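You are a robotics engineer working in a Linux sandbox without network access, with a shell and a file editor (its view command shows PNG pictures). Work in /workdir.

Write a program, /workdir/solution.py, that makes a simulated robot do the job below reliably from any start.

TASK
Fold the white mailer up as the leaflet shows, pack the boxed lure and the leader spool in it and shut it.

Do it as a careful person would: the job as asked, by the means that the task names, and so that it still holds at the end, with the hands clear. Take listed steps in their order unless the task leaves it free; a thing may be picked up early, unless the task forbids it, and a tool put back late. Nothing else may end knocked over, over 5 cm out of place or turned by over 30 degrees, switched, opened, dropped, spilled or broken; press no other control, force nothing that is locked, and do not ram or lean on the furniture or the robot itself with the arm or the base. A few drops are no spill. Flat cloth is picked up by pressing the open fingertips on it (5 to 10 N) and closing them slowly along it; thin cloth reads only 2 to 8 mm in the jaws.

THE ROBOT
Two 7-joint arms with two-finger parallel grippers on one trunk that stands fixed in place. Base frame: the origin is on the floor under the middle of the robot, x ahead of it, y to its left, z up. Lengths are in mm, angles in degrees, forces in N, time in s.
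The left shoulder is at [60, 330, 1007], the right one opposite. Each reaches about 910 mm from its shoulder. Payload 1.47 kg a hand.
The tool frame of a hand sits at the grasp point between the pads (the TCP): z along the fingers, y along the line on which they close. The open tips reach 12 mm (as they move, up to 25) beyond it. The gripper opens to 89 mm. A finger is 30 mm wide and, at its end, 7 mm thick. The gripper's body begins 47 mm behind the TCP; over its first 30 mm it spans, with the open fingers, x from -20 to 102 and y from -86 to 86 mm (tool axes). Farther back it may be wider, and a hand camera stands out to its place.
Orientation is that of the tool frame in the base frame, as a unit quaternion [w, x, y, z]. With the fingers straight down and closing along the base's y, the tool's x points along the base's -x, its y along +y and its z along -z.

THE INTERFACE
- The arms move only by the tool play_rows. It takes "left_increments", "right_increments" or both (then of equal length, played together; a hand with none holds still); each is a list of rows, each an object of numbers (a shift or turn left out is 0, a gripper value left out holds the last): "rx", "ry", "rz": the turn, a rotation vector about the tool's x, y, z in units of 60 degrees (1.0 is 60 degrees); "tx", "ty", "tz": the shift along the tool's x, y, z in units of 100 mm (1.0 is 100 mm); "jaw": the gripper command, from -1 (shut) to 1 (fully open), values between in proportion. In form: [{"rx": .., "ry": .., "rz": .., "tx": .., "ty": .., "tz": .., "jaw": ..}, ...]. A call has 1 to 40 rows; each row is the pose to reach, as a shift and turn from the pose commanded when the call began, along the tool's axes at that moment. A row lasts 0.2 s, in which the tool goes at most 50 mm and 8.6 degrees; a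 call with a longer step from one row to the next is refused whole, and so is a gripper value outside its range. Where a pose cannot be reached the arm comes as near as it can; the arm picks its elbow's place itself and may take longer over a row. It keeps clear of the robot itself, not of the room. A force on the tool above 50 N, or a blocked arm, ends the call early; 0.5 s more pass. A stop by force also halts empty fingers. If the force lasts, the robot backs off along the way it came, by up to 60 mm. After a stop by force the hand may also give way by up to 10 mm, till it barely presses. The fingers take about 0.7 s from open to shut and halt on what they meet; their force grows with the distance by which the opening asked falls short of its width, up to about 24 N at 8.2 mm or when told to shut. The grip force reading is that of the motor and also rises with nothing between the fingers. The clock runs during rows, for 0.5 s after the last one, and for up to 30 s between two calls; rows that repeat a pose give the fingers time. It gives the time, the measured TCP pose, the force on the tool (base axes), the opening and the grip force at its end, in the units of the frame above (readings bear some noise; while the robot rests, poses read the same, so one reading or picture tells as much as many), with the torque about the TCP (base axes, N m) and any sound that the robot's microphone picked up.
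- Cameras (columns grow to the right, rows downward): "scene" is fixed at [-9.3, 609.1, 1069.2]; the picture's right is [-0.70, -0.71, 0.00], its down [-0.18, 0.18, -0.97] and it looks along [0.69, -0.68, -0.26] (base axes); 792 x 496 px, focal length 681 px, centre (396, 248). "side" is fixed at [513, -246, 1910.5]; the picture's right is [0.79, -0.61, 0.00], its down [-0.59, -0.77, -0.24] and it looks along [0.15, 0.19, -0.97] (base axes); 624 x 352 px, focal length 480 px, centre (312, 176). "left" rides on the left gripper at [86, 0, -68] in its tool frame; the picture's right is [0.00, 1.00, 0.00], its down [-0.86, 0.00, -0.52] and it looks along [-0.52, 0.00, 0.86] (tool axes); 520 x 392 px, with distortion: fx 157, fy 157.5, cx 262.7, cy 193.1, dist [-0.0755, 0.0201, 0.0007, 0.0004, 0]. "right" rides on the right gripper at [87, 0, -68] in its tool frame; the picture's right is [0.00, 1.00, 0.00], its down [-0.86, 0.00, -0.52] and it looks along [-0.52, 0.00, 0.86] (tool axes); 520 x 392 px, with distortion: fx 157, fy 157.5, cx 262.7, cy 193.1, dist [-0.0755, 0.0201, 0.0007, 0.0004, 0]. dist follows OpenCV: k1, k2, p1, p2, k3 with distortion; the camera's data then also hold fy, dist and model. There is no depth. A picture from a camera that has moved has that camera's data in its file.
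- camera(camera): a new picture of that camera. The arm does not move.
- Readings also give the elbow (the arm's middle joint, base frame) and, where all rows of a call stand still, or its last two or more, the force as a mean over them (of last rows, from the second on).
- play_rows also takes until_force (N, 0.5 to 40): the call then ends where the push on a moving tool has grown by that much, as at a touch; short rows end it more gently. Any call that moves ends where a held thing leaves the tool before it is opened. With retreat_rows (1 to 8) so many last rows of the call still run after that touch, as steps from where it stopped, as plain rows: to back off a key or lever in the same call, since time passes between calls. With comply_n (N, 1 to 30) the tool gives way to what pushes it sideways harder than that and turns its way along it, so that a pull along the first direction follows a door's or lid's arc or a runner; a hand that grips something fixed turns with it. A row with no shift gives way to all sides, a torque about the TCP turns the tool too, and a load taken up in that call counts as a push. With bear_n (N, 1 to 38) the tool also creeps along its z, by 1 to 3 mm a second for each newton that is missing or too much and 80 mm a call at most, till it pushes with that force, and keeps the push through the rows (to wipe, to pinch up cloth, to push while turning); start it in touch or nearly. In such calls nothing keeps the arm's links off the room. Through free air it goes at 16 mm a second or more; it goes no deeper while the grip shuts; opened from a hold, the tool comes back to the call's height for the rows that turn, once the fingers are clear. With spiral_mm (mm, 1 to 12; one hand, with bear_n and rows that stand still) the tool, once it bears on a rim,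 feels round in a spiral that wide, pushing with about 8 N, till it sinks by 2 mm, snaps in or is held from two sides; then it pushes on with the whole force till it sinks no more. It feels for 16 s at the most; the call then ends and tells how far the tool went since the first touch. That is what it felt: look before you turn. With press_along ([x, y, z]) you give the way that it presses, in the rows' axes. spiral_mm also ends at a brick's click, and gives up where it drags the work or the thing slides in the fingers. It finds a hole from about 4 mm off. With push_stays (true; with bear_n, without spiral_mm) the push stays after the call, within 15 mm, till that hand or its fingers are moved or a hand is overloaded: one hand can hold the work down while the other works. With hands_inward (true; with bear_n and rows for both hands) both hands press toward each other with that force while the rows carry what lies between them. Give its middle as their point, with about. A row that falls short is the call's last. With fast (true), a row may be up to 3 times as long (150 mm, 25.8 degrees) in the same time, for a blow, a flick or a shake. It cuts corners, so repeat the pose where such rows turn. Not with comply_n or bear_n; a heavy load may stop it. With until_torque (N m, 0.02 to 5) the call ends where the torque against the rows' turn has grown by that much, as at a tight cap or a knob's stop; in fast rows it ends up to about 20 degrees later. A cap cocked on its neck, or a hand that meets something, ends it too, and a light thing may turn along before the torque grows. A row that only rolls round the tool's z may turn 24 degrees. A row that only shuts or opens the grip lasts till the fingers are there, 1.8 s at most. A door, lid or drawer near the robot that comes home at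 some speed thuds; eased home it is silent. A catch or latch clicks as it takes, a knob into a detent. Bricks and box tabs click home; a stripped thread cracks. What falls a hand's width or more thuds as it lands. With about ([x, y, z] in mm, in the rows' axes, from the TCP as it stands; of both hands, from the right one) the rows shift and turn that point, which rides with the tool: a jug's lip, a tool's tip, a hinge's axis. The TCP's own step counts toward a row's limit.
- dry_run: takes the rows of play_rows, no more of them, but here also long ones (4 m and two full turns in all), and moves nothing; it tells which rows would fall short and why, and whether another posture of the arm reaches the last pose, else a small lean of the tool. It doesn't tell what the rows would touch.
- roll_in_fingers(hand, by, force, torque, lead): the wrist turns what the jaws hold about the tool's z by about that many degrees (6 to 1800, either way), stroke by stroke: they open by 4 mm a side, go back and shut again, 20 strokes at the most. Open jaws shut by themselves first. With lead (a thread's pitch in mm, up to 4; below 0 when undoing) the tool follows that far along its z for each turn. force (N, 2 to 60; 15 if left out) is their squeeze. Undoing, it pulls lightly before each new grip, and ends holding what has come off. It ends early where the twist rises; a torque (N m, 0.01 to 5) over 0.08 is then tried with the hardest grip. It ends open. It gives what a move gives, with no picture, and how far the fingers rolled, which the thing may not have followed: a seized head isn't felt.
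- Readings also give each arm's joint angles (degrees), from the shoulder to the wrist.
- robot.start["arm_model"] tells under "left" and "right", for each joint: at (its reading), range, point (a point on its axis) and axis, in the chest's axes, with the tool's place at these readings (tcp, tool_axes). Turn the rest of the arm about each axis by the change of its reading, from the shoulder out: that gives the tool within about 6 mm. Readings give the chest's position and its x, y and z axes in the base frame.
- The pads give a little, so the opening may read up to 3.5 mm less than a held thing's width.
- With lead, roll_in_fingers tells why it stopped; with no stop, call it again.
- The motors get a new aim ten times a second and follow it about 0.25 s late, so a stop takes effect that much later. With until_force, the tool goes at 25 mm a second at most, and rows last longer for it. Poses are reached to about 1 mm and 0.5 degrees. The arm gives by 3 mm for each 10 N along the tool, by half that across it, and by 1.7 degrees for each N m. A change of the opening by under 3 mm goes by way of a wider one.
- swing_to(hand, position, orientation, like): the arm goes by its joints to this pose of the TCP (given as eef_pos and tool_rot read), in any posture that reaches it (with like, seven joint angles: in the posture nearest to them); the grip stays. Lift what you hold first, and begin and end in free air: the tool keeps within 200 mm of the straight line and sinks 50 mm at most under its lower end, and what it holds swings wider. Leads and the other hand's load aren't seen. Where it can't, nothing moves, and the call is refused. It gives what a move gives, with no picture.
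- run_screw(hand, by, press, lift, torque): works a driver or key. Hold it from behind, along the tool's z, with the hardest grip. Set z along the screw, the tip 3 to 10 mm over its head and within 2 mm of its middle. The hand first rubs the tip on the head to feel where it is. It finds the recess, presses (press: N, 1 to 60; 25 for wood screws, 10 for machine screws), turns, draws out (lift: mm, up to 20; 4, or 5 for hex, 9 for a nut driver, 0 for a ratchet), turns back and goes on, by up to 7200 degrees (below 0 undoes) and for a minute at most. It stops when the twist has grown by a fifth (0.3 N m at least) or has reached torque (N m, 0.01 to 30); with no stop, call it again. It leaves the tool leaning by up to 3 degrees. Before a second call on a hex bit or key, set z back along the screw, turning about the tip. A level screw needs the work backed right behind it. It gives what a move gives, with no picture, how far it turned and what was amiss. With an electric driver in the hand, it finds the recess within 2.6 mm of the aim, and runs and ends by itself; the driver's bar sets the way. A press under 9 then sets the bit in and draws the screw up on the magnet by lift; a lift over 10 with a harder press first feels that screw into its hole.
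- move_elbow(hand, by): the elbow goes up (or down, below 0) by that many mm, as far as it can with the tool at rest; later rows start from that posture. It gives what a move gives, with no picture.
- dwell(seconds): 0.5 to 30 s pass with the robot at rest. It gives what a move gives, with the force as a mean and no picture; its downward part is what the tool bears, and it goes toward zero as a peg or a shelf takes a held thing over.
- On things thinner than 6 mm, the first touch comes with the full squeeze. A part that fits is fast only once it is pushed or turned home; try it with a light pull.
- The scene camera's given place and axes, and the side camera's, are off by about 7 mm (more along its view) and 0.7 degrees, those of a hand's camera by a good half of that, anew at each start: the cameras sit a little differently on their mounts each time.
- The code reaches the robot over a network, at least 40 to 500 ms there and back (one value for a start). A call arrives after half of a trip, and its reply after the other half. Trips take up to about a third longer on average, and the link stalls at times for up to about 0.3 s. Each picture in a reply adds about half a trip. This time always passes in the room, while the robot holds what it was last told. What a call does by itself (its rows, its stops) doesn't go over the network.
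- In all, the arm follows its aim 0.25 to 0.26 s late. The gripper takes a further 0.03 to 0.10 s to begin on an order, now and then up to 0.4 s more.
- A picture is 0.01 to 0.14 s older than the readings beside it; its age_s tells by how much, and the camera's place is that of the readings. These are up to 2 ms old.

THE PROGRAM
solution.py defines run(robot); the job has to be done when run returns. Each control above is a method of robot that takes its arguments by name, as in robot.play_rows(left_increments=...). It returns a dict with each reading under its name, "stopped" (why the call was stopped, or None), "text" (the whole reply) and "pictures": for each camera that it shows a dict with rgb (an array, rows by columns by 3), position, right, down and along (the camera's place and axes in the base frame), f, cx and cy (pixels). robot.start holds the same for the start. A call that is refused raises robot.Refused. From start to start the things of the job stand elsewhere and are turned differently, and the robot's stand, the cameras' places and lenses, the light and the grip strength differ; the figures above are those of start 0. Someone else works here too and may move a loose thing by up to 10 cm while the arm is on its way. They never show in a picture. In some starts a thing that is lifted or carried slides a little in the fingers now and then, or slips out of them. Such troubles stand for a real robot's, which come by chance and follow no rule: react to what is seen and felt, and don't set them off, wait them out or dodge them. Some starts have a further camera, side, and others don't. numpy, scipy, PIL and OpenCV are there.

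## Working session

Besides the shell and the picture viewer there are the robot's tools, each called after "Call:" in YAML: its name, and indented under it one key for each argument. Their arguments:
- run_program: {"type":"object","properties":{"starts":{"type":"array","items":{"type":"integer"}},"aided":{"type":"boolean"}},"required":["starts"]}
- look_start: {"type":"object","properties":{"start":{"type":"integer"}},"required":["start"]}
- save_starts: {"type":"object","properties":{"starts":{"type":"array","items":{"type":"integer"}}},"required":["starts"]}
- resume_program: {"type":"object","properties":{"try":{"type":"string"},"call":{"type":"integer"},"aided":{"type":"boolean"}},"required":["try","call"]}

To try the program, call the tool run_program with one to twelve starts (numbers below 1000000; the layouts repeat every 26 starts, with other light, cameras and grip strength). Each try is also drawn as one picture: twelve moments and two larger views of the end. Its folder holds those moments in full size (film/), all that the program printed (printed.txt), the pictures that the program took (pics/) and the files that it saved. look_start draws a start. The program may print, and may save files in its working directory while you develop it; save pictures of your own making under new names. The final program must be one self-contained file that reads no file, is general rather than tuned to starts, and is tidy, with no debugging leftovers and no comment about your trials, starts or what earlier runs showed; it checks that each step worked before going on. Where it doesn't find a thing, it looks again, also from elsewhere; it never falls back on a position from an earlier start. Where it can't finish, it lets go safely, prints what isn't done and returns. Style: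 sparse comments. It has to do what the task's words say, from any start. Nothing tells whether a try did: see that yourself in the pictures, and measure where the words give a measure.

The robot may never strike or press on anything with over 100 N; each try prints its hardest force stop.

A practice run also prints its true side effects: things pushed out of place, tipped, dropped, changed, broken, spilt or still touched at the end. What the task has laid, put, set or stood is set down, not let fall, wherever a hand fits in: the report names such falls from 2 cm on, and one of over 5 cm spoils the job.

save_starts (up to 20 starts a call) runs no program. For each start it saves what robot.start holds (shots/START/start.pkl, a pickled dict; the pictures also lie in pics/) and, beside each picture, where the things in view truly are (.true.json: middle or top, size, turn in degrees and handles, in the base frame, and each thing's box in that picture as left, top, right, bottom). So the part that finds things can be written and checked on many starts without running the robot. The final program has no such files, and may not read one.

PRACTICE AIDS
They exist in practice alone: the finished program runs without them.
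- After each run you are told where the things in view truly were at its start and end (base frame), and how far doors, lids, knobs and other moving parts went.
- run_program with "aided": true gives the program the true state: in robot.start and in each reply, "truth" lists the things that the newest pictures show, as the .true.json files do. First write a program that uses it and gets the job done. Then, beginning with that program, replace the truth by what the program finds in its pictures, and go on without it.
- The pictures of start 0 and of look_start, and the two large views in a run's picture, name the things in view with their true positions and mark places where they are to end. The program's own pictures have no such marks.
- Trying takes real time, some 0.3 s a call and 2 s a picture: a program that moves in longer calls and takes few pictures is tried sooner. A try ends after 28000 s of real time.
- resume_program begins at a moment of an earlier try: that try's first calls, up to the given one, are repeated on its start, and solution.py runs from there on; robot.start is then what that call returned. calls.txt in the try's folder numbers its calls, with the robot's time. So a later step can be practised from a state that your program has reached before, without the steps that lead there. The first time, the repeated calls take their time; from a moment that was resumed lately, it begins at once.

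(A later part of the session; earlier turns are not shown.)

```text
truly, parts that move: white mailer left inner wall turns from 90 (shut) to 0 (open) degrees: 0 at the start, -1.1 to 105 on the way, 98.3 at the end; white mailer left front ear turns from 90 (shut) to 0 (open) degrees: -0 at the start, -18.6 to 150.1 on the way, 89.5 at the end; white mailer left wall top turns from 90 (shut) to 0 (open) degrees: 0 at the start, 0 to 98.2 on the way, 81 at the end; white mailer left outer wall turns from 90 (shut) to 0 (open) degrees: -0 at the start, -0 to 90.4 on the way, 89.6 at the end; white mailer left back ear turns from 90 (shut) to 0 (open) degrees: 0 at the start, -74.9 to 144.9 on the way, 89.5 at the end; white mailer front wall turns from 90 (shut) to 0 (open) degrees: 0 at the start, 0 to 143.5 on the way, 89.1 at the end; white mailer back wall turns from 90 (shut) to 0 (open) degrees: -0 at the start, -0 to 161.4 on the way, 91.3 at the end; white mailer left lid wing turns from 90 (shut) to 0 (open) degrees: 0 at the start, -0.2 to 172 on the way, 101.7 at the end
The mailer is folded, packed and shut.

start 300: the program ran to its end; ended at 796 s after 326 calls; force stops 0; side effects: none; picture: runs/066_start300/film.png
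truly, at the start (base frame, mm): white mailer middle [561.0, -161.0, 741.0], turned -77.0 degrees; boxed lure middle [814.0, 281.0, 749.0], turned -65.0 degrees; white mailer inside top [565.0, -160.0, 743.0], turned -77.0 degrees; leader spool middle [720.0, -341.0, 748.0], turned -109.0 degrees; teal t-shirt middle [819.0, 605.0, 751.0]
truly, at the end (base frame, mm): white mailer middle [541.0, 8.0, 741.0], turned -91.0 degrees; boxed lure middle [574.0, 5.0, 752.0], turned -93.0 degrees; white mailer inside top [545.0, 8.0, 743.0], turned -91.0 degrees; leader spool middle [518.0, 8.0, 751.0], turned -70.0 degrees; white mailer right wall top middle [540.0, -82.0, 803.0], turned to 80.9 degrees (shut 90.0, open 0.0); white mailer left wall top middle [542.0, 99.0, 803.0], turned to 80.0 degrees (shut 90.0, open 0.0); white mailer right outer wall middle [540.0, -85.0, 772.0], turned to 89.6 degrees (shut 90.0, open 0.0); white mailer right lid wing middle [541.0, -69.0, 778.0], turned to 101.7 degrees (shut 90.0, open 0.0); white mailer left outer wall middle [542.0, 102.0, 772.0], turned to 89.6 degrees (shut 90.0, open 0.0); white mailer right inner wall middle [540.0, -78.0, 774.0], turned to 98.4 degrees (shut 90.0, open 0.0); white mailer left lid wing middle [542.0, 86.0, 778.0], turned to 101.7 degrees (shut 90.0, open 0.0); white mailer left inner wall middle [542.0, 95.0, 774.0], turned to 99.2 degrees (shut 90.0, open 0.0); white mailer right front ear middle [507.0, -81.0, 771.0], turned to 89.5 degrees (shut 90.0, open 0.0); white mailer right back ear middle [572.0, -82.0, 770.0], turned to 89.5 degrees (shut 90.0, open 0.0); white mailer left front ear middle [509.0, 99.0, 771.0], turned to 89.5 degrees (shut 90.0, open 0.0); white mailer left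 back ear middle [574.0, 98.0, 770.0], turned to 89.5 degrees (shut 90.0, open 0.0)
truly, parts that move: white mailer left inner wall turns from 90 (shut) to 0 (open) degrees: 0 at the start, 0 to 109.6 on the way, 99.2 at the end; white mailer left wall top turns from 90 (shut) to 0 (open) degrees: 0 at the start, 0 to 92.9 on the way, 80 at the end; white mailer left outer wall turns from 90 (shut) to 0 (open) degrees: -0 at the start, -0 to 90.4 on the way, 89.6 at the end; white mailer left back ear turns from 90 (shut) to 0 (open) degrees: 0 at the start, -75.3 to 143.3 on the way, 89.5 at the end; white mailer left front ear turns from 90 (shut) to 0 (open) degrees: -0 at the start, -17.3 to 145 on the way, 89.5 at the end; white mailer left lid wing turns from 90 (shut) to 0 (open) degrees: 0 at the start, -1 to 172 on the way, 101.7 at the end; white mailer front wall turns from 90 (shut) to 0 (open) degrees: 0 at the start, 0 to 143 on the way, 89.1 at the end; white mailer right front ear turns from 90 (shut) to 0 (open) degrees: -0 at the start, -17.3 to 150.2 on the way, 89.5 at the end
The mailer is folded, packed and shut.

start 301: the program ran to its end; ended at 822 s after 318 calls; force stops 0; side effects: none; picture: runs/066_start301/film.png
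truly, at the start (base frame, mm): white mailer middle [608.0, 117.0, 741.0], turned -75.0 degrees; boxed lure middle [673.0, 495.0, 749.0], turned -123.0 degrees; white mailer inside top [611.0, 118.0, 743.0], turned -75.0 degrees; leader spool middle [739.0, -189.0, 748.0], turned 8.0 degrees
truly, at the end (base frame, mm): white mailer middle [543.0, 9.0, 741.0], turned -90.0 degrees; boxed lure middle [575.0, 9.0, 752.0], turned -91.0 degrees; white mailer inside top [547.0, 9.0, 743.0], turned -90.0 degrees; leader spool middle [522.0, 10.0, 751.0], turned 46.0 degrees; white mailer right wall top middle [543.0, -81.0, 803.0], turned to 81.3 degrees (shut 90.0, open 0.0); white mailer left wall top middle [544.0, 99.0, 803.0], turned to 80.4 degrees (shut 90.0, open 0.0); white mailer right outer wall middle [543.0, -84.0, 772.0], turned to 89.6 degrees (shut 90.0, open 0.0); white mailer left outer wall middle [544.0, 103.0, 772.0], turned to 89.6 degrees (shut 90.0, open 0.0); white mailer right lid wing middle [543.0, -68.0, 778.0], turned to 101.8 degrees (shut 90.0, open 0.0); white mailer right inner wall middle [543.0, -77.0, 774.0], turned to 98.0 degrees (shut 90.0, open 0.0); white mailer left lid wing middle [544.0, 86.0, 778.0], turned to 102.0 degrees (shut 90.0, open 0.0); white mailer left inner wall middle [544.0, 96.0, 774.0], turned to 98.8 degrees (shut 90.0, open 0.0); white mailer right front ear middle [509.0, -81.0, 771.0], turned to 89.5 degrees (shut 90.0, open 0.0); white mailer left front ear middle [510.0, 99.0, 771.0], turned to 89.5 degrees (shut 90.0, open 0.0); white mailer right back ear middle [575.0, -81.0, 770.0], turned to 89.5 degrees (shut 90.0, open 0.0); white mailer left back ear middle [576.0, 99.0, 770.0], turned to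 89.5 degrees (shut 90.0, open 0.0)
truly, parts that move: white mailer left front ear turns from 90 (shut) to 0 (open) degrees: -0 at the start, -15.9 to 149 on the way, 89.5 at the end; white mailer left outer wall turns from 90 (shut) to 0 (open) degrees: -0 at the start, -0 to 90.4 on the way, 89.6 at the end; white mailer left wall top turns from 90 (shut) to 0 (open) degrees: 0 at the start, 0 to 92.6 on the way, 80.4 at the end; white mailer left inner wall turns from 90 (shut) to 0 (open) degrees: 0 at the start, -0.1 to 103.2 on the way, 98.8 at the end; white mailer front wall turns from 90 (shut) to 0 (open) degrees: 0 at the start, 0 to 142.4 on the way, 89.1 at the end; white mailer left back ear turns from 90 (shut) to 0 (open) degrees: 0 at the start, -74.6 to 144 on the way, 89.5 at the end; white mailer back wall turns from 90 (shut) to 0 (open) degrees: -0 at the start, -0 to 161.3 on the way, 91.3 at the end; white mailer left lid wing turns from 90 (shut) to 0 (open) degrees: 0 at the start, -0.1 to 172 on the way, 102 at the end
The mailer is folded, packed and shut.

start 302: the program ran to its end; ended at 831 s after 320 calls; force stops 0; side effects: none; picture: runs/066_start302/film.png
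truly, at the start (base frame, mm): white mailer middle [580.0, -58.0, 741.0], turned -114.0 degrees; boxed lure middle [816.0, 292.0, 749.0], turned -82.0 degrees; white mailer inside top [584.0, -60.0, 743.0], turned -114.0 degrees; leader spool middle [720.0, -406.0, 748.0], turned 177.0 degrees; white mailer right inner wall middle [501.0, -232.0, 741.0], turned to 0.0 degrees (shut 90.0, open 0.0); white mailer right wall top middle [515.0, -202.0, 741.0], turned to 0.0 degrees (shut 90.0, open 0.0); white mailer right back ear middle [612.0, -200.0, 741.0], turned to 0.0 degrees (shut 90.0, open 0.0); white mailer right outer wall middle [529.0, -171.0, 741.0], turned to -0.0 degrees (shut 90.0, open 0.0); white mailer right lid wing middle [699.0, -227.0, 741.0], turned to 0.0 degrees (shut 90.0, open 0.0); white mailer right front ear middle [452.0, -127.0, 741.0], turned to -0.0 degrees (shut 90.0, open 0.0); white mailer back wall middle [662.0, -95.0, 741.0], turned to -0.0 degrees (shut 90.0, open 0.0); white mailer lid middle [742.0, -131.0, 741.0], turned to -0.0 degrees (shut 90.0, open 0.0); white mailer front wall middle [499.0, -21.0, 741.0], turned to 0.0 degrees (shut 90.0, open 0.0); white mailer tuck flap middle [818.0, -166.0, 741.0], turned to -0.0 degrees (shut 90.0, open 0.0); teal t-shirt middle [819.0, 505.0, 751.0]
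truly, at the end (base frame, mm): white mailer middle [544.0, 8.0, 741.0], turned -90.0 degrees; boxed lure middle [577.0, 7.0, 752.0], turned -91.0 degrees; white mailer inside top [548.0, 8.0, 743.0], turned -90.0 degrees; leader spool middle [520.0, 6.0, 751.0], turned -142.0 degrees; white mailer right wall top middle [543.0, -83.0, 803.0], turned to 80.4 degrees (shut 90.0, open 0.0); white mailer left wall top middle [545.0, 98.0, 803.0], turned to 79.9 degrees (shut 90.0, open 0.0); white mailer right outer wall middle [543.0, -86.0, 772.0], turned to 89.6 degrees (shut 90.0, open 0.0); white mailer right lid wing middle [544.0, -70.0, 778.0], turned to 101.9 degrees (shut 90.0, open 0.0); white mailer right inner wall middle [543.0, -79.0, 774.0], turned to 98.9 degrees (shut 90.0, open 0.0); white mailer left outer wall middle [545.0, 101.0, 772.0], turned to 89.6 degrees (shut 90.0, open 0.0); white mailer left lid wing middle [545.0, 85.0, 778.0], turned to 101.8 degrees (shut 90.0, open 0.0); white mailer left inner wall middle [545.0, 94.0, 774.0], turned to 99.3 degrees (shut 90.0, open 0.0); white mailer right front ear middle [510.0, -82.0, 771.0], turned to 89.5 degrees (shut 90.0, open 0.0); white mailer right back ear middle [576.0, -83.0, 770.0], turned to 89.5 degrees (shut 90.0, open 0.0); white mailer left front ear middle [511.0, 98.0, 771.0], turned to 89.5 degrees (shut 90.0, open 0.0); white mailer left back ear middle [577.0, 98.0, 770.0], turned to 89.5 degrees (shut 90.0, open 0.0)
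truly, parts that move: white mailer right inner wall turns from 90 (shut) to 0 (open) degrees: 0 at the start, 0 to 109.7 on the way, 98.9 at the end; white mailer right wall top turns from 90 (shut) to 0 (open) degrees: 0 at the start, -0.7 to 95.9 on the way, 80.4 at the end; white mailer right back ear turns from 90 (shut) to 0 (open) degrees: 0 at the start, -74.5 to 144.2 on the way, 89.5 at the end; white mailer right outer wall turns from 90 (shut) to 0 (open) degrees: -0 at the start, -0 to 90.4 on the way, 89.6 at the end; white mailer right lid wing turns from 90 (shut) to 0 (open) degrees: 0 at the start, 0 to 172 on the way, 101.9 at the end; white mailer right front ear turns from 90 (shut) to 0 (open) degrees: -0 at the start, -16.1 to 149.3 on the way, 89.5 at the end; white mailer back wall turns from 90 (shut) to 0 (open) degrees: -0 at the start, -0 to 161.3 on the way, 91.3 at the end; white mailer lid turns from 90 (shut) to 0 (open) degrees: -0 at the start, -4.4 to 91.1 on the way, 91 at the end
The mailer is folded, packed and shut.

start 303: the program ran to its end; ended at 756 s after 307 calls; force stops 0; side effects: none; picture: runs/066_start303/film.png
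truly, at the start (base frame, mm): white mailer middle [583.0, -17.0, 741.0], turned -93.0 degrees; boxed lure middle [781.0, 210.0, 749.0], turned -99.0 degrees; white mailer inside top [587.0, -17.0, 743.0], turned -93.0 degrees; leader spool middle [683.0, -345.0, 748.0], turned 49.0 degrees; white mailer right front ear middle [489.0, -128.0, 741.0], turned to -0.0 degrees (shut 90.0, open 0.0); white mailer right inner wall middle [572.0, -208.0, 741.0], turned to 0.0 degrees (shut 90.0, open 0.0); white mailer right wall top middle [574.0, -175.0, 741.0], turned to 0.0 degrees (shut 90.0, open 0.0); white mailer right outer wall middle [576.0, -141.0, 741.0], turned to -0.0 degrees (shut 90.0, open 0.0); white mailer front wall middle [494.0, -12.0, 741.0], turned to 0.0 degrees (shut 90.0, open 0.0); white mailer right back ear middle [665.0, -138.0, 741.0], turned to 0.0 degrees (shut 90.0, open 0.0); white mailer back wall middle [673.0, -22.0, 741.0], turned to -0.0 degrees (shut 90.0, open 0.0); white mailer left front ear middle [502.0, 104.0, 741.0], turned to -0.0 degrees (shut 90.0, open 0.0)
truly, at the end (base frame, mm): white mailer middle [543.0, 9.0, 741.0], turned -90.0 degrees; boxed lure middle [574.0, 9.0, 752.0], turned -90.0 degrees; white mailer inside top [547.0, 9.0, 743.0], turned -90.0 degrees; leader spool middle [521.0, 8.0, 751.0], turned 89.0 degrees; white mailer right wall top middle [543.0, -81.0, 803.0], turned to 81.1 degrees (shut 90.0, open 0.0); white mailer left wall top middle [542.0, 99.0, 803.0], turned to 80.5 degrees (shut 90.0, open 0.0); white mailer right outer wall middle [543.0, -84.0, 772.0], turned to 89.6 degrees (shut 90.0, open 0.0); white mailer left outer wall middle [542.0, 103.0, 772.0], turned to 89.6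 degrees (shut 90.0, open 0.0); white mailer right lid wing middle [543.0, -68.0, 778.0], turned to 102.9 degrees (shut 90.0, open 0.0); white mailer right inner wall middle [543.0, -77.0, 774.0], turned to 98.1 degrees (shut 90.0, open 0.0); white mailer left lid wing middle [543.0, 87.0, 778.0], turned to 101.7 degrees (shut 90.0, open 0.0); white mailer left inner wall middle [543.0, 96.0, 774.0], turned to 98.7 degrees (shut 90.0, open 0.0); white mailer right front ear middle [510.0, -81.0, 771.0], turned to 89.5 degrees (shut 90.0, open 0.0); white mailer left front ear middle [509.0, 99.0, 771.0], turned to 89.5 degrees (shut 90.0, open 0.0); white mailer right back ear middle [575.0, -81.0, 770.0], turned to 89.5 degrees (shut 90.0, open 0.0); white mailer left back ear middle [575.0, 99.0, 770.0], turned to 89.5 degrees (shut 90.0, open 0.0)
truly, parts that move: white mailer right front ear turns from 90 (shut) to 0 (open) degrees: -0 at the start, -15.2 to 146.3 on the way, 89.5 at the end; white mailer right inner wall turns from 90 (shut) to 0 (open) degrees: 0 at the start, -0.4 to 106.8 on the way, 98.1 at the end; white mailer right wall top turns from 90 (shut) to 0 (open) degrees: 0 at the start, -0.7 to 96.8 on the way, 81.1 at the end; white mailer right outer wall turns from 90 (shut) to 0 (open) degrees: -0 at the start, -0 to 90.4 on the way, 89.6 at the end; white mailer front wall turns from 90 (shut) to 0 (open) degrees: 0 at the start, 0 to 142.2 on the way, 89.1 at the end; white mailer right back ear turns from 90 (shut) to 0 (open) degrees: 0 at the start, -75.7 to 142.2 on the way, 89.5 at the end; white mailer back wall turns from 90 (shut) to 0 (open) degrees: -0 at the start, -0 to 161.7 on the way, 91.3 at the end; white mailer left front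 ear turns from 90 (shut) to 0 (open) degrees: -0 at the start, -15.2 to 145.8 on the way, 89.5 at the end
The mailer is folded, packed and shut.

start 304: the program ran to its end; ended at 884 s after 340 calls; force stops 0; side effects: none; picture: runs/066_start304/film.png
truly, at the start (base frame, mm): white mailer middle [569.0, -6.0, 741.0], turned -81.0 degrees; boxed lure middle [698.0, 280.0, 749.0], turned -63.0 degrees; white mailer inside top [573.0, -5.0, 743.0], turned -81.0 degrees; leader spool middle [745.0, -362.0, 748.0], turned -129.0 degrees
truly, at the end (base frame, mm): white mailer middle [540.0, 14.0, 741.0], turned -90.0 degrees; boxed lure middle [572.0, 29.0, 752.0], turned 91.0 degrees; white mailer inside top [544.0, 14.0, 743.0], turned -90.0 degrees; leader spool middle [515.0, 14.0, 751.0], turned -87.0 degrees; white mailer right wall top middle [540.0, -76.0, 803.0], turned to 80.5 degrees (shut 90.0, open 0.0); white mailer left wall top middle [541.0, 104.0, 803.0], turned to 83.0 degrees (shut 90.0, open 0.0); white mailer right outer wall middle [540.0, -79.0, 772.0], turned to 89.6 degrees (shut 90.0, open 0.0); white mailer right lid wing middle [540.0, -63.0, 778.0], turned to 102.9 degrees (shut 90.0, open 0.0); white mailer right inner wall middle [540.0, -72.0, 774.0], turned to 98.8 degrees (shut 90.0, open 0.0); white mailer left outer wall middle [541.0, 108.0, 772.0], turned to 89.6 degrees (shut 90.0, open 0.0); white mailer left lid wing middle [541.0, 92.0, 778.0], turned to 101.7 degrees (shut 90.0, open 0.0); white mailer right front ear middle [506.0, -76.0, 771.0], turned to 89.5 degrees (shut 90.0, open 0.0); white mailer left inner wall middle [541.0, 101.0, 773.0], turned to 96.3 degrees (shut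 90.0, open 0.0); white mailer right back ear middle [572.0, -76.0, 770.0], turned to 89.5 degrees (shut 90.0, open 0.0); white mailer left front ear middle [507.0, 104.0, 771.0], turned to 89.5 degrees (shut 90.0, open 0.0); white mailer left back ear middle [573.0, 104.0, 770.0], turned to 89.5 degrees (shut 90.0, open 0.0)
truly, parts that move: white mailer left inner wall turns from 90 (shut) to 0 (open) degrees: 0 at the start, -0.5 to 99.6 on the way, 96.3 at the end; white mailer left wall top turns from 90 (shut) to 0 (open) degrees: 0 at the start, 0 to 97.2 on the way, 83 at the end; white mailer left outer wall turns from 90 (shut) to 0 (open) degrees: -0 at the start, -0 to 90.4 on the way, 89.6 at the end; white mailer left front ear turns from 90 (shut) to 0 (open) degrees: -0 at the start, -16.4 to 145.5 on the way, 89.5 at the end; white mailer left back ear turns from 90 (shut) to 0 (open) degrees: 0 at the start, -74.1 to 146.1 on the way, 89.5 at the end; white mailer left lid wing turns from 90 (shut) to 0 (open) degrees: 0 at the start, 0 to 172 on the way, 101.7 at the end; white mailer front wall turns from 90 (shut) to 0 (open) degrees: 0 at the start, 0 to 142.6 on the way, 89.1 at the end; white mailer back wall turns from 90 (shut) to 0 (open) degrees: -0 at the start, -0 to 161.2 on the way, 91.3 at the end
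The mailer is folded, packed and shut.

start 305: the program ran to its end; ended at 767 s after 315 calls; force stops 0; side effects: none; picture: runs/066_start305/film.png
truly, at the start (base frame, mm): white mailer middle [569.0, 102.0, 741.0], turned -112.0 degrees; boxed lure middle [834.0, 271.0, 749.0], turned -78.0 degrees; white mailer inside top [573.0, 100.0, 743.0], turned -112.0 degrees; leader spool middle [747.0, -217.0, 748.0], turned 36.0 degrees; white mailer left front ear middle [531.0, 242.0, 741.0], turned to -0.0 degrees (shut 90.0, open 0.0); white mailer front wall middle [487.0, 135.0, 741.0], turned to 0.0 degrees (shut 90.0, open 0.0); white mailer left outer wall middle [616.0, 216.0, 741.0], turned to -0.0 degrees (shut 90.0, open 0.0); white mailer left wall top middle [629.0, 248.0, 741.0], turned to 0.0 degrees (shut 90.0, open 0.0); white mailer left inner wall middle [641.0, 279.0, 741.0], turned to 0.0 degrees (shut 90.0, open 0.0); white mailer right front ear middle [444.0, 27.0, 741.0], turned to -0.0 degrees (shut 90.0, open 0.0); white mailer left back ear middle [695.0, 176.0, 741.0], turned to 0.0 degrees (shut 90.0, open 0.0); white mailer back wall middle [653.0, 68.0, 741.0], turned to -0.0 degrees (shut 90.0, open 0.0); white mailer right outer wall middle [523.0, -13.0, 741.0], turned to -0.0 degrees (shut 90.0, open 0.0); white mailer right wall top middle [510.0, -45.0, 741.0], turned to 0.0 degrees (shut 90.0, open 0.0); white mailer right back ear middle [608.0, -39.0, 741.0], turned to 0.0 degrees (shut 90.0, open 0.0); white mailer right inner wall middle [498.0, -76.0, 741.0], turned to 0.0 degrees (shut 90.0, open 0.0)
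truly, at the end (base frame, mm): white mailer middle [541.0, 14.0, 741.0], turned -90.0 degrees; boxed lure middle [573.0, 17.0, 752.0], turned -91.0 degrees; white mailer inside top [545.0, 14.0, 743.0], turned -90.0 degrees; leader spool middle [519.0, 14.0, 751.0], turned 80.0 degrees; white mailer right wall top middle [540.0, -76.0, 803.0], turned to 80.6 degrees (shut 90.0, open 0.0); white mailer left wall top middle [541.0, 104.0, 803.0], turned to 80.6 degrees (shut 90.0, open 0.0); white mailer right outer wall middle [540.0, -79.0, 772.0], turned to 89.6 degrees (shut 90.0, open 0.0); white mailer right lid wing middle [540.0, -63.0, 778.0], turned to 101.6 degrees (shut 90.0, open 0.0); white mailer right inner wall middle [540.0, -72.0, 774.0], turned to 98.7 degrees (shut 90.0, open 0.0); white mailer left outer wall middle [541.0, 108.0, 772.0], turned to 89.6 degrees (shut 90.0, open 0.0); white mailer left lid wing middle [541.0, 92.0, 778.0], turned to 101.5 degrees (shut 90.0, open 0.0); white mailer left inner wall middle [541.0, 101.0, 774.0], turned to 98.7 degrees (shut 90.0, open 0.0); white mailer right front ear middle [507.0, -76.0, 771.0], turned to 89.5 degrees (shut 90.0, open 0.0); white mailer right back ear middle [572.0, -76.0, 770.0], turned to 89.5 degrees (shut 90.0, open 0.0); white mailer left front ear middle [508.0, 104.0, 771.0], turned to 89.5 degrees (shut 90.0, open 0.0); white mailer left back ear middle [573.0, 104.0, 770.0], turned to 89.5 degrees (shut 90.0, open 0.0)
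truly, parts that move: white mailer left front ear turns from 90 (shut) to 0 (open) degrees: -0 at the start, -17.8 to 149.1 on the way, 89.5 at the end; white mailer front wall turns from 90 (shut) to 0 (open) degrees: 0 at the start, 0 to 143.2 on the way, 89.1 at the end; white mailer left outer wall turns from 90 (shut) to 0 (open) degrees: -0 at the start, -0 to 90.4 on the way, 89.6 at the end; white mailer left wall top turns from 90 (shut) to 0 (open) degrees: 0 at the start, 0 to 91.5 on the way, 80.6 at the end; white mailer left inner wall turns from 90 (shut) to 0 (open) degrees: 0 at the start, 0 to 100.7 on the way, 98.7 at the end; white mailer right front ear turns from 90 (shut) to 0 (open) degrees: -0 at the start, -17.8 to 146.2 on the way, 89.5 at the end; white mailer left back ear turns from 90 (shut) to 0 (open) degrees: 0 at the start, -74.7 to 141.9 on the way, 89.5 at the end; white mailer back wall turns from 90 (shut) to 0 (open) degrees: -0 at the start, -0 to 161.4 on the way, 91.3 at the end
The mailer is folded, packed and shut.

start 306: the program ran to its end; ended at 909 s after 329 calls; force stops 0; side effects: none; picture: runs/066_start306/film.png
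truly, at the start (base frame, mm): white mailer middle [611.0, -12.0, 741.0], turned 61.0 degrees; boxed lure middle [760.0, 393.0, 749.0], turned -82.0 degrees; white mailer inside top [608.0, -10.0, 743.0], turned 61.0 degrees; leader spool middle [702.0, -333.0, 748.0], turned 72.0 degrees; white mailer right lid wing middle [507.0, 167.0, 741.0], turned to 0.0 degrees (shut 90.0, open 0.0); white mailer right back ear middle [591.0, 133.0, 741.0], turned to 0.0 degrees (shut 90.0, open 0.0); white mailer lid middle [457.0, 76.0, 741.0], turned to -0.0 degrees (shut 90.0, open 0.0); white mailer back wall middle [533.0, 32.0, 741.0], turned to -0.0 degrees (shut 90.0, open 0.0); white mailer tuck flap middle [383.0, 117.0, 741.0], turned to -0.0 degrees (shut 90.0, open 0.0); white mailer right outer wall middle [672.0, 96.0, 741.0], turned to -0.0 degrees (shut 90.0, open 0.0); white mailer right wall top middle [689.0, 126.0, 741.0], turned to 0.0 degrees (shut 90.0, open 0.0); white mailer right inner wall middle [705.0, 155.0, 741.0], turned to 0.0 degrees (shut 90.0, open 0.0); white mailer left lid wing middle [404.0, -15.0, 741.0], turned to 0.0 degrees (shut 90.0, open 0.0); white mailer right front ear middle [745.0, 46.0, 741.0], turned to -0.0 degrees (shut 90.0, open 0.0); white mailer left back ear middle [477.0, -69.0, 741.0], turned to 0.0 degrees (shut 90.0, open 0.0); white mailer front wall middle [689.0, -56.0, 741.0], turned to 0.0 degrees (shut 90.0, open 0.0)
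truly, at the end (base frame, mm): white mailer middle [544.0, 9.0, 741.0], turned -91.0 degrees; boxed lure middle [576.0, 9.0, 752.0], turned -91.0 degrees; white mailer inside top [548.0, 9.0, 743.0], turned -91.0 degrees; leader spool middle [522.0, 9.0, 751.0], turned 112.0 degrees; white mailer right wall top middle [543.0, -81.0, 803.0], turned to 81.5 degrees (shut 90.0, open 0.0); white mailer left wall top middle [546.0, 99.0, 803.0], turned to 80.9 degrees (shut 90.0, open 0.0); white mailer right outer wall middle [543.0, -84.0, 772.0], turned to 89.6 degrees (shut 90.0, open 0.0); white mailer left outer wall middle [546.0, 103.0, 772.0], turned to 89.6 degrees (shut 90.0, open 0.0); white mailer right lid wing middle [544.0, -68.0, 778.0], turned to 102.0 degrees (shut 90.0, open 0.0); white mailer right inner wall middle [543.0, -77.0, 774.0], turned to 97.8 degrees (shut 90.0, open 0.0); white mailer left lid wing middle [546.0, 87.0, 778.0], turned to 101.9 degrees (shut 90.0, open 0.0); white mailer left inner wall middle [546.0, 96.0, 774.0], turned to 98.3 degrees (shut 90.0, open 0.0); white mailer right front ear middle [510.0, -80.0, 771.0], turned to 89.5 degrees (shut 90.0, open 0.0); white mailer left front ear middle [513.0, 100.0, 771.0], turned to 89.5 degrees (shut 90.0, open 0.0); white mailer right back ear middle [575.0, -81.0, 770.0], turned to 89.5 degrees (shut 90.0, open 0.0); white mailer left back ear middle [578.0, 99.0, 770.0], turned to 89.5 degrees (shut 90.0, open 0.0)
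truly, parts that move: white mailer right lid wing turns from 90 (shut) to 0 (open) degrees: 0 at the start, 0 to 172 on the way, 102 at the end; white mailer right back ear turns from 90 (shut) to 0 (open) degrees: 0 at the start, -74.4 to 142.5 on the way, 89.5 at the end; white mailer lid turns from 90 (shut) to 0 (open) degrees: -0 at the start, -5.6 to 91.1 on the way, 91 at the end; white mailer back wall turns from 90 (shut) to 0 (open) degrees: -0 at the start, -0 to 161.3 on the way, 91.3 at the end; white mailer tuck flap turns from 90 (shut) to 0 (open) degrees: -0 at the start, -0.1 to 110.9 on the way, 88.5 at the end; white mailer right outer wall turns from 90 (shut) to 0 (open) degrees: -0 at the start, -0 to 90.4 on the way, 89.6 at the end; white mailer right wall top turns from 90 (shut) to 0 (open) degrees: 0 at the start, -0.7 to 96.8 on the way, 81.5 at the end; white mailer right inner wall turns from 90 (shut) to 0 (open) degrees: 0 at the start, -1.3 to 105.3 on the way, 97.8 at the end
The mailer is folded, packed and shut.

start 307: the program ran to its end; ended at 819 s after 333 calls; force stops 0; side effects: none; picture: runs/066_start307/film.png
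truly, at the start (base frame, mm): white mailer middle [614.0, 71.0, 741.0], turned 152.0 degrees; boxed lure middle [586.0, 310.0, 749.0], turned -177.0 degrees; white mailer inside top [612.0, 68.0, 743.0], turned 152.0 degrees; leader spool middle [736.0, -167.0, 748.0], turned 101.0 degrees; white mailer right inner wall middle [445.0, 161.0, 741.0], turned to -0.0 degrees (shut 90.0, open 0.0); white mailer right wall top middle [474.0, 145.0, 741.0], turned to -0.0 degrees (shut 90.0, open 0.0); white mailer right front ear middle [553.0, 204.0, 741.0], turned to -0.0 degrees (shut 90.0, open 0.0); white mailer right outer wall middle [504.0, 129.0, 741.0], turned to -0.0 degrees (shut 90.0, open 0.0); white mailer right back ear middle [470.0, 48.0, 741.0], turned to -0.0 degrees (shut 90.0, open 0.0)
truly, at the end (base frame, mm): white mailer middle [552.0, 8.0, 741.0], turned -91.0 degrees; boxed lure middle [585.0, 8.0, 752.0], turned -93.0 degrees; white mailer inside top [556.0, 8.0, 743.0], turned -91.0 degrees; leader spool middle [529.0, 6.0, 751.0], turned 139.0 degrees; white mailer right wall top middle [551.0, -82.0, 803.0], turned to 81.3 degrees (shut 90.0, open 0.0); white mailer left wall top middle [553.0, 98.0, 803.0], turned to 80.3 degrees (shut 90.0, open 0.0); white mailer right outer wall middle [551.0, -85.0, 772.0], turned to 89.6 degrees (shut 90.0, open 0.0); white mailer right lid wing middle [551.0, -69.0, 778.0], turned to 101.7 degrees (shut 90.0, open 0.0); white mailer right inner wall middle [551.0, -78.0, 774.0], turned to 98.0 degrees (shut 90.0, open 0.0); white mailer left outer wall middle [554.0, 102.0, 772.0], turned to 89.6 degrees (shut 90.0, open 0.0); white mailer right front ear middle [517.0, -81.0, 771.0], turned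 to 89.5 degrees (shut 90.0, open 0.0); white mailer right back ear middle [583.0, -83.0, 770.0], turned to 89.5 degrees (shut 90.0, open 0.0); white mailer left inner wall middle [553.0, 94.0, 774.0], turned to 99.0 degrees (shut 90.0, open 0.0); white mailer left lid wing middle [553.0, 85.0, 778.0], turned to 102.9 degrees (shut 90.0, open 0.0); white mailer left front ear middle [520.0, 99.0, 771.0], turned to 89.5 degrees (shut 90.0, open 0.0); white mailer left back ear middle [586.0, 98.0, 770.0], turned to 89.5 degrees (shut 90.0, open 0.0)
truly, parts that move: white mailer right inner wall turns from 90 (shut) to 0 (open) degrees: -0 at the start, -0.9 to 101.5 on the way, 98 at the end; white mailer right wall top turns from 90 (shut) to 0 (open) degrees: -0 at the start, -0.8 to 96.5 on the way, 81.3 at the end; white mailer right front ear turns from 90 (shut) to 0 (open) degrees: -0 at the start, -15 to 148.9 on the way, 89.5 at the end; white mailer right outer wall turns from 90 (shut) to 0 (open) degrees: -0 at the start, -0.1 to 90.4 on the way, 89.6 at the end; white mailer right back ear turns from 90 (shut) to 0 (open) degrees: -0 at the start, -74.7 to 145.5 on the way, 89.5 at the end; white mailer front wall turns from 90 (shut) to 0 (open) degrees: 0 at the start, -0.1 to 142.1 on the way, 89.1 at the end; white mailer back wall turns from 90 (shut) to 0 (open) degrees: -0 at the start, -0 to 161.4 on the way, 91.3 at the end; white mailer right lid wing turns from 90 (shut) to 0 (open) degrees: -0 at the start, -0 to 172 on the way, 101.7 at the end
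The mailer is folded, packed and shut.
```

```bash
cd /workdir; sed -n 1,470p solution.py
```

```text
import re
from collections import namedtuple
from contextlib import suppress

import cv2
import numpy as np
from scipy.spatial.transform import Rotation as Rot

LEFT, RIGHT = 1, -1
NAME = {LEFT: 'left', RIGHT: 'right'}


class Failed(Exception):
    pass


def sin(a):
    return np.sin(np.radians(a))


def cos(a):
    return np.cos(np.radians(a))


def turn_z(a):
    return np.array([[cos(a), -sin(a), 0], [sin(a), cos(a), 0], [0, 0, 1]])


def wrap(a, period=360):
    return (a + period / 2) % period - period / 2


def span(a, b, step):
    return np.linspace(a, b, int(np.ceil(abs(b - a) / step)) + 1)


# ---------------------------------------------------------------- hand poses

def pose(x, y, z, lean=(0, 0), az=0, w=0, pad=0, edge=0):
    """Fingertip place, lean of the wrist (degrees toward x, y), bearing of the hand's camera, opening.
    The place is that of the left (1) or right (-1) pad and of its camera-side (1) or far (-1) corner."""
    return np.array([x, y, z, lean[0], lean[1], az, w, pad, edge], float)


def mirrored(p, side):
    return p * [1, side, 1, 1, side, side, 1, side, 1]


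def shifted(p, x=0, y=0, z=0, w=None):
    q = p + [x, y, z, 0, 0, 0, 0, 0, 0]
    if w is not None:
        q[6] = w
    return q


def axes(p):
    lean = Rot.from_rotvec(np.radians([-p[4], p[3], 0])).as_matrix()
    return lean @ turn_z(p[5]) @ np.diag([1., -1, -1])


def turn_y(a):
    return np.array([[cos(a), 0, sin(a)], [0, 1, 0], [-sin(a), 0, cos(a)]])


def quaternion_axes(q):
    return Rot.from_quat(np.roll(q, -1)).as_matrix()


def oriented(place, R, near, w=0, pad=0, edge=0):
    """The pose with these tool axes whose bearing is nearest to the given one."""
    up = -R[:, 2]
    lean = up[:2] / max(np.hypot(*up[:2]), 1e-9) * np.degrees(np.arccos(np.clip(up[2], -1, 1)))
    ahead = axes(pose(0, 0, 0, lean)).T @ R[:, 0]
    return pose(*place, lean, near + wrap(np.degrees(np.arctan2(-ahead[1], ahead[0])) - near), w, pad, edge)


def backed(p, by, w=None):
    return shifted(p, *(-by * axes(p)[:, 2]), w=w)


def tip_offset(w, pad, edge):
    reach = np.interp(w, [0, 10, 20, 40, 60, 75, 89], [24.6, 25.2, 25.3, 24.3, 21.0, 17.3, 12.5])
    return np.array([15 * edge, -pad * w / 2, reach])


def tcp(p):
    R = axes(p)
    return p[:3] - R @ tip_offset(*p[6:]), R


def with_tip(p, pad, edge):
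    q = shifted(p, *(axes(p) @ (tip_offset(p[6], pad, edge) - tip_offset(*p[6:]))))
    q[7:] = pad, edge
    return q


class Frame:
    def __init__(self, x, y, z, heading):
        self.origin, self.heading, self.R = np.array([x, y, z], float), heading, turn_z(heading)

    def point(self, p):
        return np.asarray(p, float) @ self.R.T + self.origin

    def local(self, p):
        return (np.asarray(p, float) - self.origin) @ self.R

    def pose(self, p, side=LEFT):
        q = mirrored(p, side)
        q[:3], q[3:5], q[5] = self.point(q[:3]), self.R[:2, :2] @ q[3:5], q[5] + self.heading
        return q


class Arms:
    def __init__(self, robot):
        self.robot, self.reply = robot, robot.start
        self.aim, self.sent, self.sounds = {}, {}, ''
        for h in NAME:
            az = self.measured(h, pose(0, 0, 0))[5]
            x, y = self.read(h, 'eef_pos')[:2]
            roll = h * self.read(h, 'joint angles')[6] + np.degrees(np.arctan2(y - 330 * h, x - 60))
            self.aim[h] = pose(0, 0, 0, az=roll + wrap(az - roll), w=self.width(h))
            self.settle(h)

    def call(self, control, **arguments):
        try:
            self.reply = getattr(self.robot, control)(**arguments)
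        except self.robot.Refused as refusal:
            raise Failed(str(refusal))

    def read(self, h, what):
        return np.array(self.reply[f'{NAME[h]}_{what}'], float)

    def width(self, h):
        return float(self.read(h, 'gripper_width'))

    def force(self, h):
        return self.read(h, 'mean force' if f'{NAME[h]}_mean force' in self.reply else 'contact_force')

    def measured(self, h, like):
        R = quaternion_axes(self.read(h, 'tool_rot'))
        return oriented(self.read(h, 'eef_pos') + R @ tip_offset(*like[6:]), R, *like[5:])

    def settle(self, h):
        """Take the measured pose of an unloaded hand as its commanded one."""
        self.aim[h] = self.measured(h, self.aim[h])
        self.sent[h] = tcp(self.aim[h])

    def steps(self, h, way, speed, turn):
        p, out = self.aim[h], []
        for q in way:
            p = with_tip(p, *q[7:])
            (a, Ra), (b, Rb) = tcp(p), tcp(q)
            angle = np.linalg.norm(q[3:5] - p[3:5]) + abs(q[5] - p[5])
            n = max(np.linalg.norm(b - a) / speed, np.linalg.norm(q[:3] - p[:3]) / speed, angle / turn,
                    abs(q[6] - p[6]) / 22, 1)
            out += list(np.linspace(p, q, int(np.ceil(n - 1e-6)) + 1)[1:])
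            p = q
        return out

    def play(self, plan, **options):
        for h, steps in plan.items():
            at, R0 = self.sent[h]
            rows = options[NAME[h] + '_increments'] = []
            for p in steps:
                t, R = tcp(p)
                values = [*(R0.T @ (t - at) / 100), *(Rot.from_matrix(R0.T @ R).as_rotvec(degrees=True) / 60),
                          np.clip(p[6] / 44.5 - 1, -1, 1)]
                rows.append(dict(zip(('tx', 'ty', 'tz', 'rx', 'ry', 'rz', 'jaw'), map(float, values))))
        self.call('play_rows', **options)
        self.sounds += str(self.reply.get('heard', ''))
        for h, steps in plan.items():
            self.aim[h], self.sent[h] = steps[-1], tcp(steps[-1])
        short = [k for k in self.reply if 'out of reach' in k]
        return self.reply['stopped'] or (short[0] + ': ' + str(self.reply[short[0]]) if short else None)

    def plan(self, ways, speed, turn, rest=0):
        plan = {h: self.steps(h, way, speed, turn) for h, way in ways.items()}
        n = max(map(len, plan.values())) + rest
        return {h: s + s[-1:] * (n - len(s)) for h, s in plan.items()}

    def move(self, ways, speed=30, turn=8, rest=0):
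        """Follow the ways of one or both hands. A call that ends because card slid off a pad is taken up again."""
        plan = self.plan(ways, speed, turn, rest)
        for _ in range(12):
            ways = {h: plan.get(h, [self.aim[h]]) for h in NAME}
            why = self.play({h: s[:40] for h, s in plan.items()})
            if not why:
                plan = {h: s[40:] for h, s in plan.items() if s[40:]}
                if not plan:
                    return
                continue
            row = re.search(r'row (\d+)', why)
            ways = {h: s[min(int(row[1]) if row else 40, len(s)) - 1:] for h, s in ways.items()}
            for h in NAME:
                self.aim[h] = ways[h][0]
                self.settle(h)
            if 'left the tool' not in why:
                raise Failed(why)
            plan = self.plan(ways, speed, turn)
        raise Failed('a move was stopped again and again')

    def swing(self, h, p):
        """Go by the joints into the arm's plain posture, elbow up."""
        p = shifted(p, w=self.aim[h][6])
        at, R = tcp(p)
        out = np.degrees(np.arctan2(330 - h * at[1], at[0] - 60))
        self.call('swing_to', hand=NAME[h], position=at.tolist(), orientation=np.roll(Rot.from_matrix(R).as_quat(), 1).tolist(),
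                  like=[float(a) for a in (out, -12, 0, 130, 0, 60, h * p[5] + out)])
        self.aim[h], self.sent[h] = p, (at, R)
        if self.reply['stopped']:
            self.settle(h)
            raise Failed(self.reply['stopped'])

    def go(self, h, way, **options):
        self.move({h: way}, **options)

    def touch(self, h, way, force, speed=4):
        """Follow the way until the push has grown by the force; tells whether it did."""
        why = self.play({h: self.steps(h, way, speed, 8)[:40]}, until_force=force)
        if why:
            self.settle(h)
            if 'out of reach' in why:
                raise Failed(why)
        return bool(why)

    def press(self, h, force, rounds=2):
        """Bear straight down with that force, and with none sideways."""
        for _ in range(rounds):
            error = self.force(h) - [0, 0, force]
            if np.linalg.norm(error) < 3:
                break
            self.go(h, [shifted(self.aim[h], *np.clip(error * [.22, .22, .33], -6, 6))], speed=4, rest=2)


# ---------------------------------------------------------------- the blank: x toward the lid, y to the left

CARD = 2.8
WALL_X, SIDE_Y, EAR_Y, WING_Y = 59, 93.2, 90, 82
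HEIGHT, LID_X, TUCK_X = 61, 120, 234.3
TOP_Y, INNER_Y, EDGE_Y, TAB_Y = 154.3, 161.1, 220, 222.5


def blank_panels():
    """name: (parent, a point of its crease, the way from there outward, outline on the flat blank)"""
    def both(half):
        return half + [(x, -y) for x, y in half[::-1]]
    notch = [(-120 + 10.5 * sin(a), 10.5 * cos(a)) for a in (0, 30, 60, 85)]
    corner = [(269.5 + 20 * sin(a), 57.5 + 20 * cos(a)) for a in (0, 30, 60, 90)]
    panels = {
        'floor': (None, (0, 0), (1, 0), both([(-59, SIDE_Y), (59, SIDE_Y)])),
        'front': ('floor', (-WALL_X, 0), (-1, 0), both([(-59, 90), (-120, 90)] + notch)),
        'back': ('floor', (WALL_X, 0), (1, 0), both([(59, 90), (120, 90)])),
        'lid': ('back', (LID_X, 0), (1, 0), both([(120, 82), (TUCK_X, 82)])),
        'tuck': ('lid', (TUCK_X, 0), (1, 0), both([(TUCK_X, 77.5)] + corner)),
    }
    ear = [(62, 90), (62, 144.5), (101.5, 144.5), (116, 121), (117, 90)]
    wing = [(124, 82), (125.3, 93.5), (128.5, 101), (134, 107.5), (153, 123.3), (171, 134), (210, 134), (227, 82)]
    inner = [(56.5, INNER_Y), (53, EDGE_Y), (42, EDGE_Y), (41, TAB_Y), (21, TAB_Y), (20, EDGE_Y)]
    for s, side in NAME.items():
        for name, parent, y, outline in (
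                ('front ear', 'front', EAR_Y, [(-x, y) for x, y in ear]),
                ('back ear', 'back', EAR_Y, ear),
                ('wing', 'lid', WING_Y, wing),
                ('outer', 'floor', SIDE_Y, [(60, SIDE_Y), (60, TOP_Y), (-60, TOP_Y), (-60, SIDE_Y)]),
                ('top', side + ' outer', TOP_Y, [(56.5, TOP_Y), (56.5, INNER_Y), (-56.5, INNER_Y), (-56.5, TOP_Y)]),
                ('inner', side + ' top', INNER_Y, inner + [(-x, y) for x, y in inner[::-1]])):
            panels[f'{side} {name}'] = (parent, (0, s * y), (0, s), [(x, s * y) for x, y in outline])
    return panels


PANELS = blank_panels()


def folded(angles):
    """The turn and shift that take each panel from the flat blank to its place, for these crease angles."""
    out = {}
    for name, (parent, at, way, _) in PANELS.items():
        if parent is None:
            out[name] = np.eye(3), np.zeros(3)
            continue
        R = cv2.Rodrigues(np.radians(angles.get(name, 0)) * np.array([way[1], -way[0], 0.]))[0]
        hinge = np.array([*at, CARD / 2])
        Rp, tp = out[parent]
        out[name] = Rp @ R, Rp @ (hinge - R @ hinge) + tp
    return out


def oval(a, b, x=0):
    return np.array([(x + a * cos(t), b * sin(t), 0) for t in range(0, 361, 15)])


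Item = namedtuple('Item', 'name width height body mark')
LURE = Item('boxed lure', 45, 18, np.array([(-55, -22.5, 0), (55, -22.5, 0), (55, 22.5, 0), (-55, 22.5, 0)]), oval(25, 9, 22))
SPOOL = Item('leader spool', 54, 17, oval(23, 23), np.vstack([oval(27, 27), oval(23, 23)[::-1]]))


# ---------------------------------------------------------------- seeing

MAP_CORNER, MAP_SIZE, CELL = np.array([300, -800]), (200, 400), 4
CAMERA = np.array([86.5, 0, -67.6])
USUAL_TABLE = 740.
PLACE = ('x', 'y', 'heading')
MOUNT = {'pitch': .6, 'yaw': .6, 'roll': .6, 'across': 4, 'down': 4, 'along': 7}


def block(x, y, z):
    return np.array([(a, b, c) for a in x for b in y for c in z], float)


def hand_shape(w):
    """Convex pieces of a gripper in its tool frame."""
    tip = tip_offset(w, 0, 0)[2]
    pieces = [block((-40, 40), (-62, 62), (-51, -260)), block((0, 104), (-25, 25), (-60, -110))]
    for s in (1, -1):
        knuckle = block((-16, 16), s * (w / 2 + np.array([-1, 15])), (tip - 42,))
        pieces.append(np.vstack([block((-15, 15), s * (w / 2 + np.array([-1, 7])), (tip,)), knuckle]))
        pieces.append(np.vstack([knuckle, block((-18, 18), (s * (8 + .15 * w), s * (55 + .36 * w)), (-50,))]))
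    return pieces


def outline_samples(step=5):
    """Points along the panels' outlines, but for those in shaded nooks: panel, place, and the way out of the panel."""
    rows = []
    for k, (*_, outline) in enumerate(PANELS.values()):
        corners = np.array(outline, float)
        sense = np.sign(cv2.contourArea(corners.astype(np.float32), True))
        for a, b in zip(corners, np.roll(corners, -1, 0)):
            length = np.linalg.norm(b - a)
            out = sense * np.array([b[1] - a[1], a[0] - b[0]]) / length
            rows += [(k, *(a + (b - a) * t / length), CARD / 2, *out, 0) for t in np.arange(4, length - 3, step)]
    rows = np.array(rows)
    x, y = rows[:, 1], abs(rows[:, 2])
    rows = rows[(x < -WALL_X - .1) | (x > 150) | (x < LID_X) & (y > SIDE_Y + .1)]
    return rows[:, 0].astype(int), rows[:, 1:4], rows[:, 4:]


OWNER, SPOTS, OUTWARD = outline_samples()
CORNERS = [np.array([(x, y, CARD / 2) for x, y in outline]) for *_, outline in PANELS.values()]


def frame_of(state):
    return Frame(*(state[k] for k in ('x', 'y', 'z', 'heading')))


def placed(state):
    """Each panel's turn and shift in the base frame."""
    box = frame_of(state)
    turns, shifts = map(np.array, zip(*folded(state).values()))
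    return box.R @ turns, box.point(shifts)


def grid(z, corner=MAP_CORNER, size=MAP_SIZE, cell=CELL):
    rows, columns = np.indices(size)
    return np.dstack([corner[0] + cell * rows, corner[1] + cell * columns, np.full(size, z)])


def cells(points):
    """Column and row of these points on the map of the table."""
    return (np.asarray(points)[..., :2] - MAP_CORNER)[..., ::-1] / CELL


def room_in(mask):
    return CELL * cv2.distanceTransform(np.uint8(mask), cv2.DIST_L2, 5)


def stencil(outlines, heading, cell, rim):
    """Weights that give the mean within the outlines less the mean on a rim around them."""
    half = int((max(np.linalg.norm(c, axis=1).max() for c in outlines) + rim) / cell) + 1
    shape = np.zeros((2 * half + 1,) * 2, np.uint8)
    for corners in outlines:
        cv2.fillPoly(shape, [np.int32(((corners @ turn_z(heading).T)[:, 1::-1] / cell + half) * 16)], 1, shift=4)
    around = (cv2.distanceTransform(1 - shape, cv2.DIST_L2, 5) <= rim / cell) & (shape == 0)
    return np.float32(shape / shape.sum() - around / around.sum())


def best_match(points, marks, headings, rim):
    """Score, x, y and heading of the place where each mark's outlines best fit its image."""
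    found, cell = [], points[1, 0, 0] - points[0, 0, 0]
    for heading in headings:
        scores = np.prod([cv2.filter2D(image, -1, stencil(outlines, heading, cell, rim), borderType=cv2.BORDER_CONSTANT).clip(0)
                          for image, outlines in marks], 0)
        best = np.unravel_index(scores.argmax(), scores.shape)
        found.append((scores[best], *points[best][:2], heading))
    return tuple(map(float, max(found)))


def sample(image, uv, outside=0):
    uv = np.asarray(uv, np.float32)
    return cv2.remap(image, uv[..., 0], uv[..., 1], cv2.INTER_LINEAR, borderValue=outside)


class View:
    """A hand camera's picture. The wood's ratio of red to blue hardly changes with the light on it."""

    def __init__(self, h, reply, state):
        pic = reply['pictures'][NAME[h]]
        self.name, self.focal, self.centre = NAME[h], np.array([pic['f'], pic['fy']]), np.array([pic['cx'], pic['cy']])
        tools = {name: (np.array(reply[name + '_eef_pos']), quaternion_axes(reply[name + '_tool_rot'])) for name in NAME.values()}
        at, R = tools[self.name]
        self.given = np.array([pic['right'], pic['down'], pic['along']]), at + R @ CAMERA
        K = np.array([[pic['f'], 0, pic['cx']], [0, pic['fy'], pic['cy']], [0, 0, 1]])
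        self.rgb = cv2.undistort(np.ascontiguousarray(pic['rgb']), K, np.array(pic['dist'])).astype(np.float32)
        self.shape = self.rgb.shape[:2]
        self.aim(state)
        hidden = np.zeros(self.shape, np.uint8)
        for name, (at, R) in tools.items():
            for k, piece in enumerate(hand_shape(reply[name + '_gripper_width'])):
                if (name, k) != (self.name, 1):
                    self.fill(hidden, piece @ R.T + at)
        self.clear = (cv2.dilate(hidden, np.ones((3, 3))) == 0).astype(np.float32)
        red, green, blue = np.log(cv2.GaussianBlur(self.rgb, (0, 0), .7) + 4).transpose(2, 0, 1)
        self.warm = np.where(red > np.log(250), np.maximum(red - blue, 1.6 * (green - blue)), red - blue)
        self.redness = red - green - .62 * (green - blue)
        self.bright = green
        table = (self.clear > 0) & (self.warm > .5) & (green > np.log(55)) & (abs(self.redness) < .25)
        spots = self.on_plane(state['z'])
        table &= (spots[..., 0] > 460) & (np.linalg.norm((spots - self.at)[..., :2], axis=2) < 480)
        if table.sum() < 1500:
            raise Failed('the table is not in the picture')
        self.wood = [float(np.median(channel[table])) for channel in (self.warm, self.redness, green)]

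    def pale(self, limit):
        """From -1 for wood to 1 for what is less warm than wood by more than the limit."""
        return np.float32(np.clip((self.wood[0] - self.warm - limit) / .06, -1, 1))

    def tint(self, item):
        """From 0 to 1 for the colour of the spool's red rim or of the green fish on the lure's box."""
        red = self.redness - self.wood[1]
        fish = np.minimum(-red, self.warm - self.wood[0] - self.redness + self.wood[1] + .2)
        return np.float32(np.clip((fish if item is LURE else red + .05) / .25 - .6, 0, 1))

    def aim(self, state):
        """Apply what is known of how the camera sits on its mount."""
        fix = np.array([state[self.name, k] for k in MOUNT])
        R, at = self.given
        self.R, self.at = cv2.Rodrigues(np.radians(fix[:3]))[0] @ R, at + fix[3:] @ R

    def project(self, points):
        p = (points - self.at) @ self.R.T
        return np.clip(self.centre + self.focal * p[..., :2] / np.maximum(p[..., 2:], 2), -8000, 8000)

    def on_plane(self, z):
        """Where each pixel's ray meets this height."""
        rays = np.dstack([(np.indices(self.shape)[::-1].transpose(1, 2, 0) - self.centre) / self.focal,
                          np.ones(self.shape)]) @ self.R
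        return self.at + rays * ((z - self.at[2]) / np.minimum(rays[..., 2:], -1e-3))

    def fill(self, mask, points):
        """Draw the part of a convex thing that lies before the camera."""
        depth = (points - self.at) @ self.R[2] - 5
        cuts = [a + (b - a) * da / (da - db) for a, da in zip(points, depth) if da > 0
                for b, db in zip(points, depth) if db <= 0]
        seen = np.array([*points[depth > 0], *cuts])
        if len(seen) > 2:
            cv2.fillConvexPoly(mask, cv2.convexHull(np.int32(self.project(seen) * 16)), 1, shift=4)
        return mask

    def paint(self, turns, shifts, zoom=1):
        mask = np.zeros(np.multiply(self.shape, zoom), np.uint8)
        for R, t, corners in zip(turns, shifts, CORNERS):
            cv2.fillPoly(mask, [np.int32(self.project(corners @ R.T + t) * 16 * zoom)], 1, shift=4)
        return mask

    def edges(self, state, reach):
        """Measure the mailer's outline against the wood: samples, their points on the card, places, normals."""
        turns, shifts = placed(state)
        normals = turns[:, :, 2]
        heights = np.sum(normals * (self.at - shifts), 1) - CARD / 2
        sides = np.sign(heights)
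        R, t, facing = turns[OWNER], shifts[OWNER], sides[OWNER]
```

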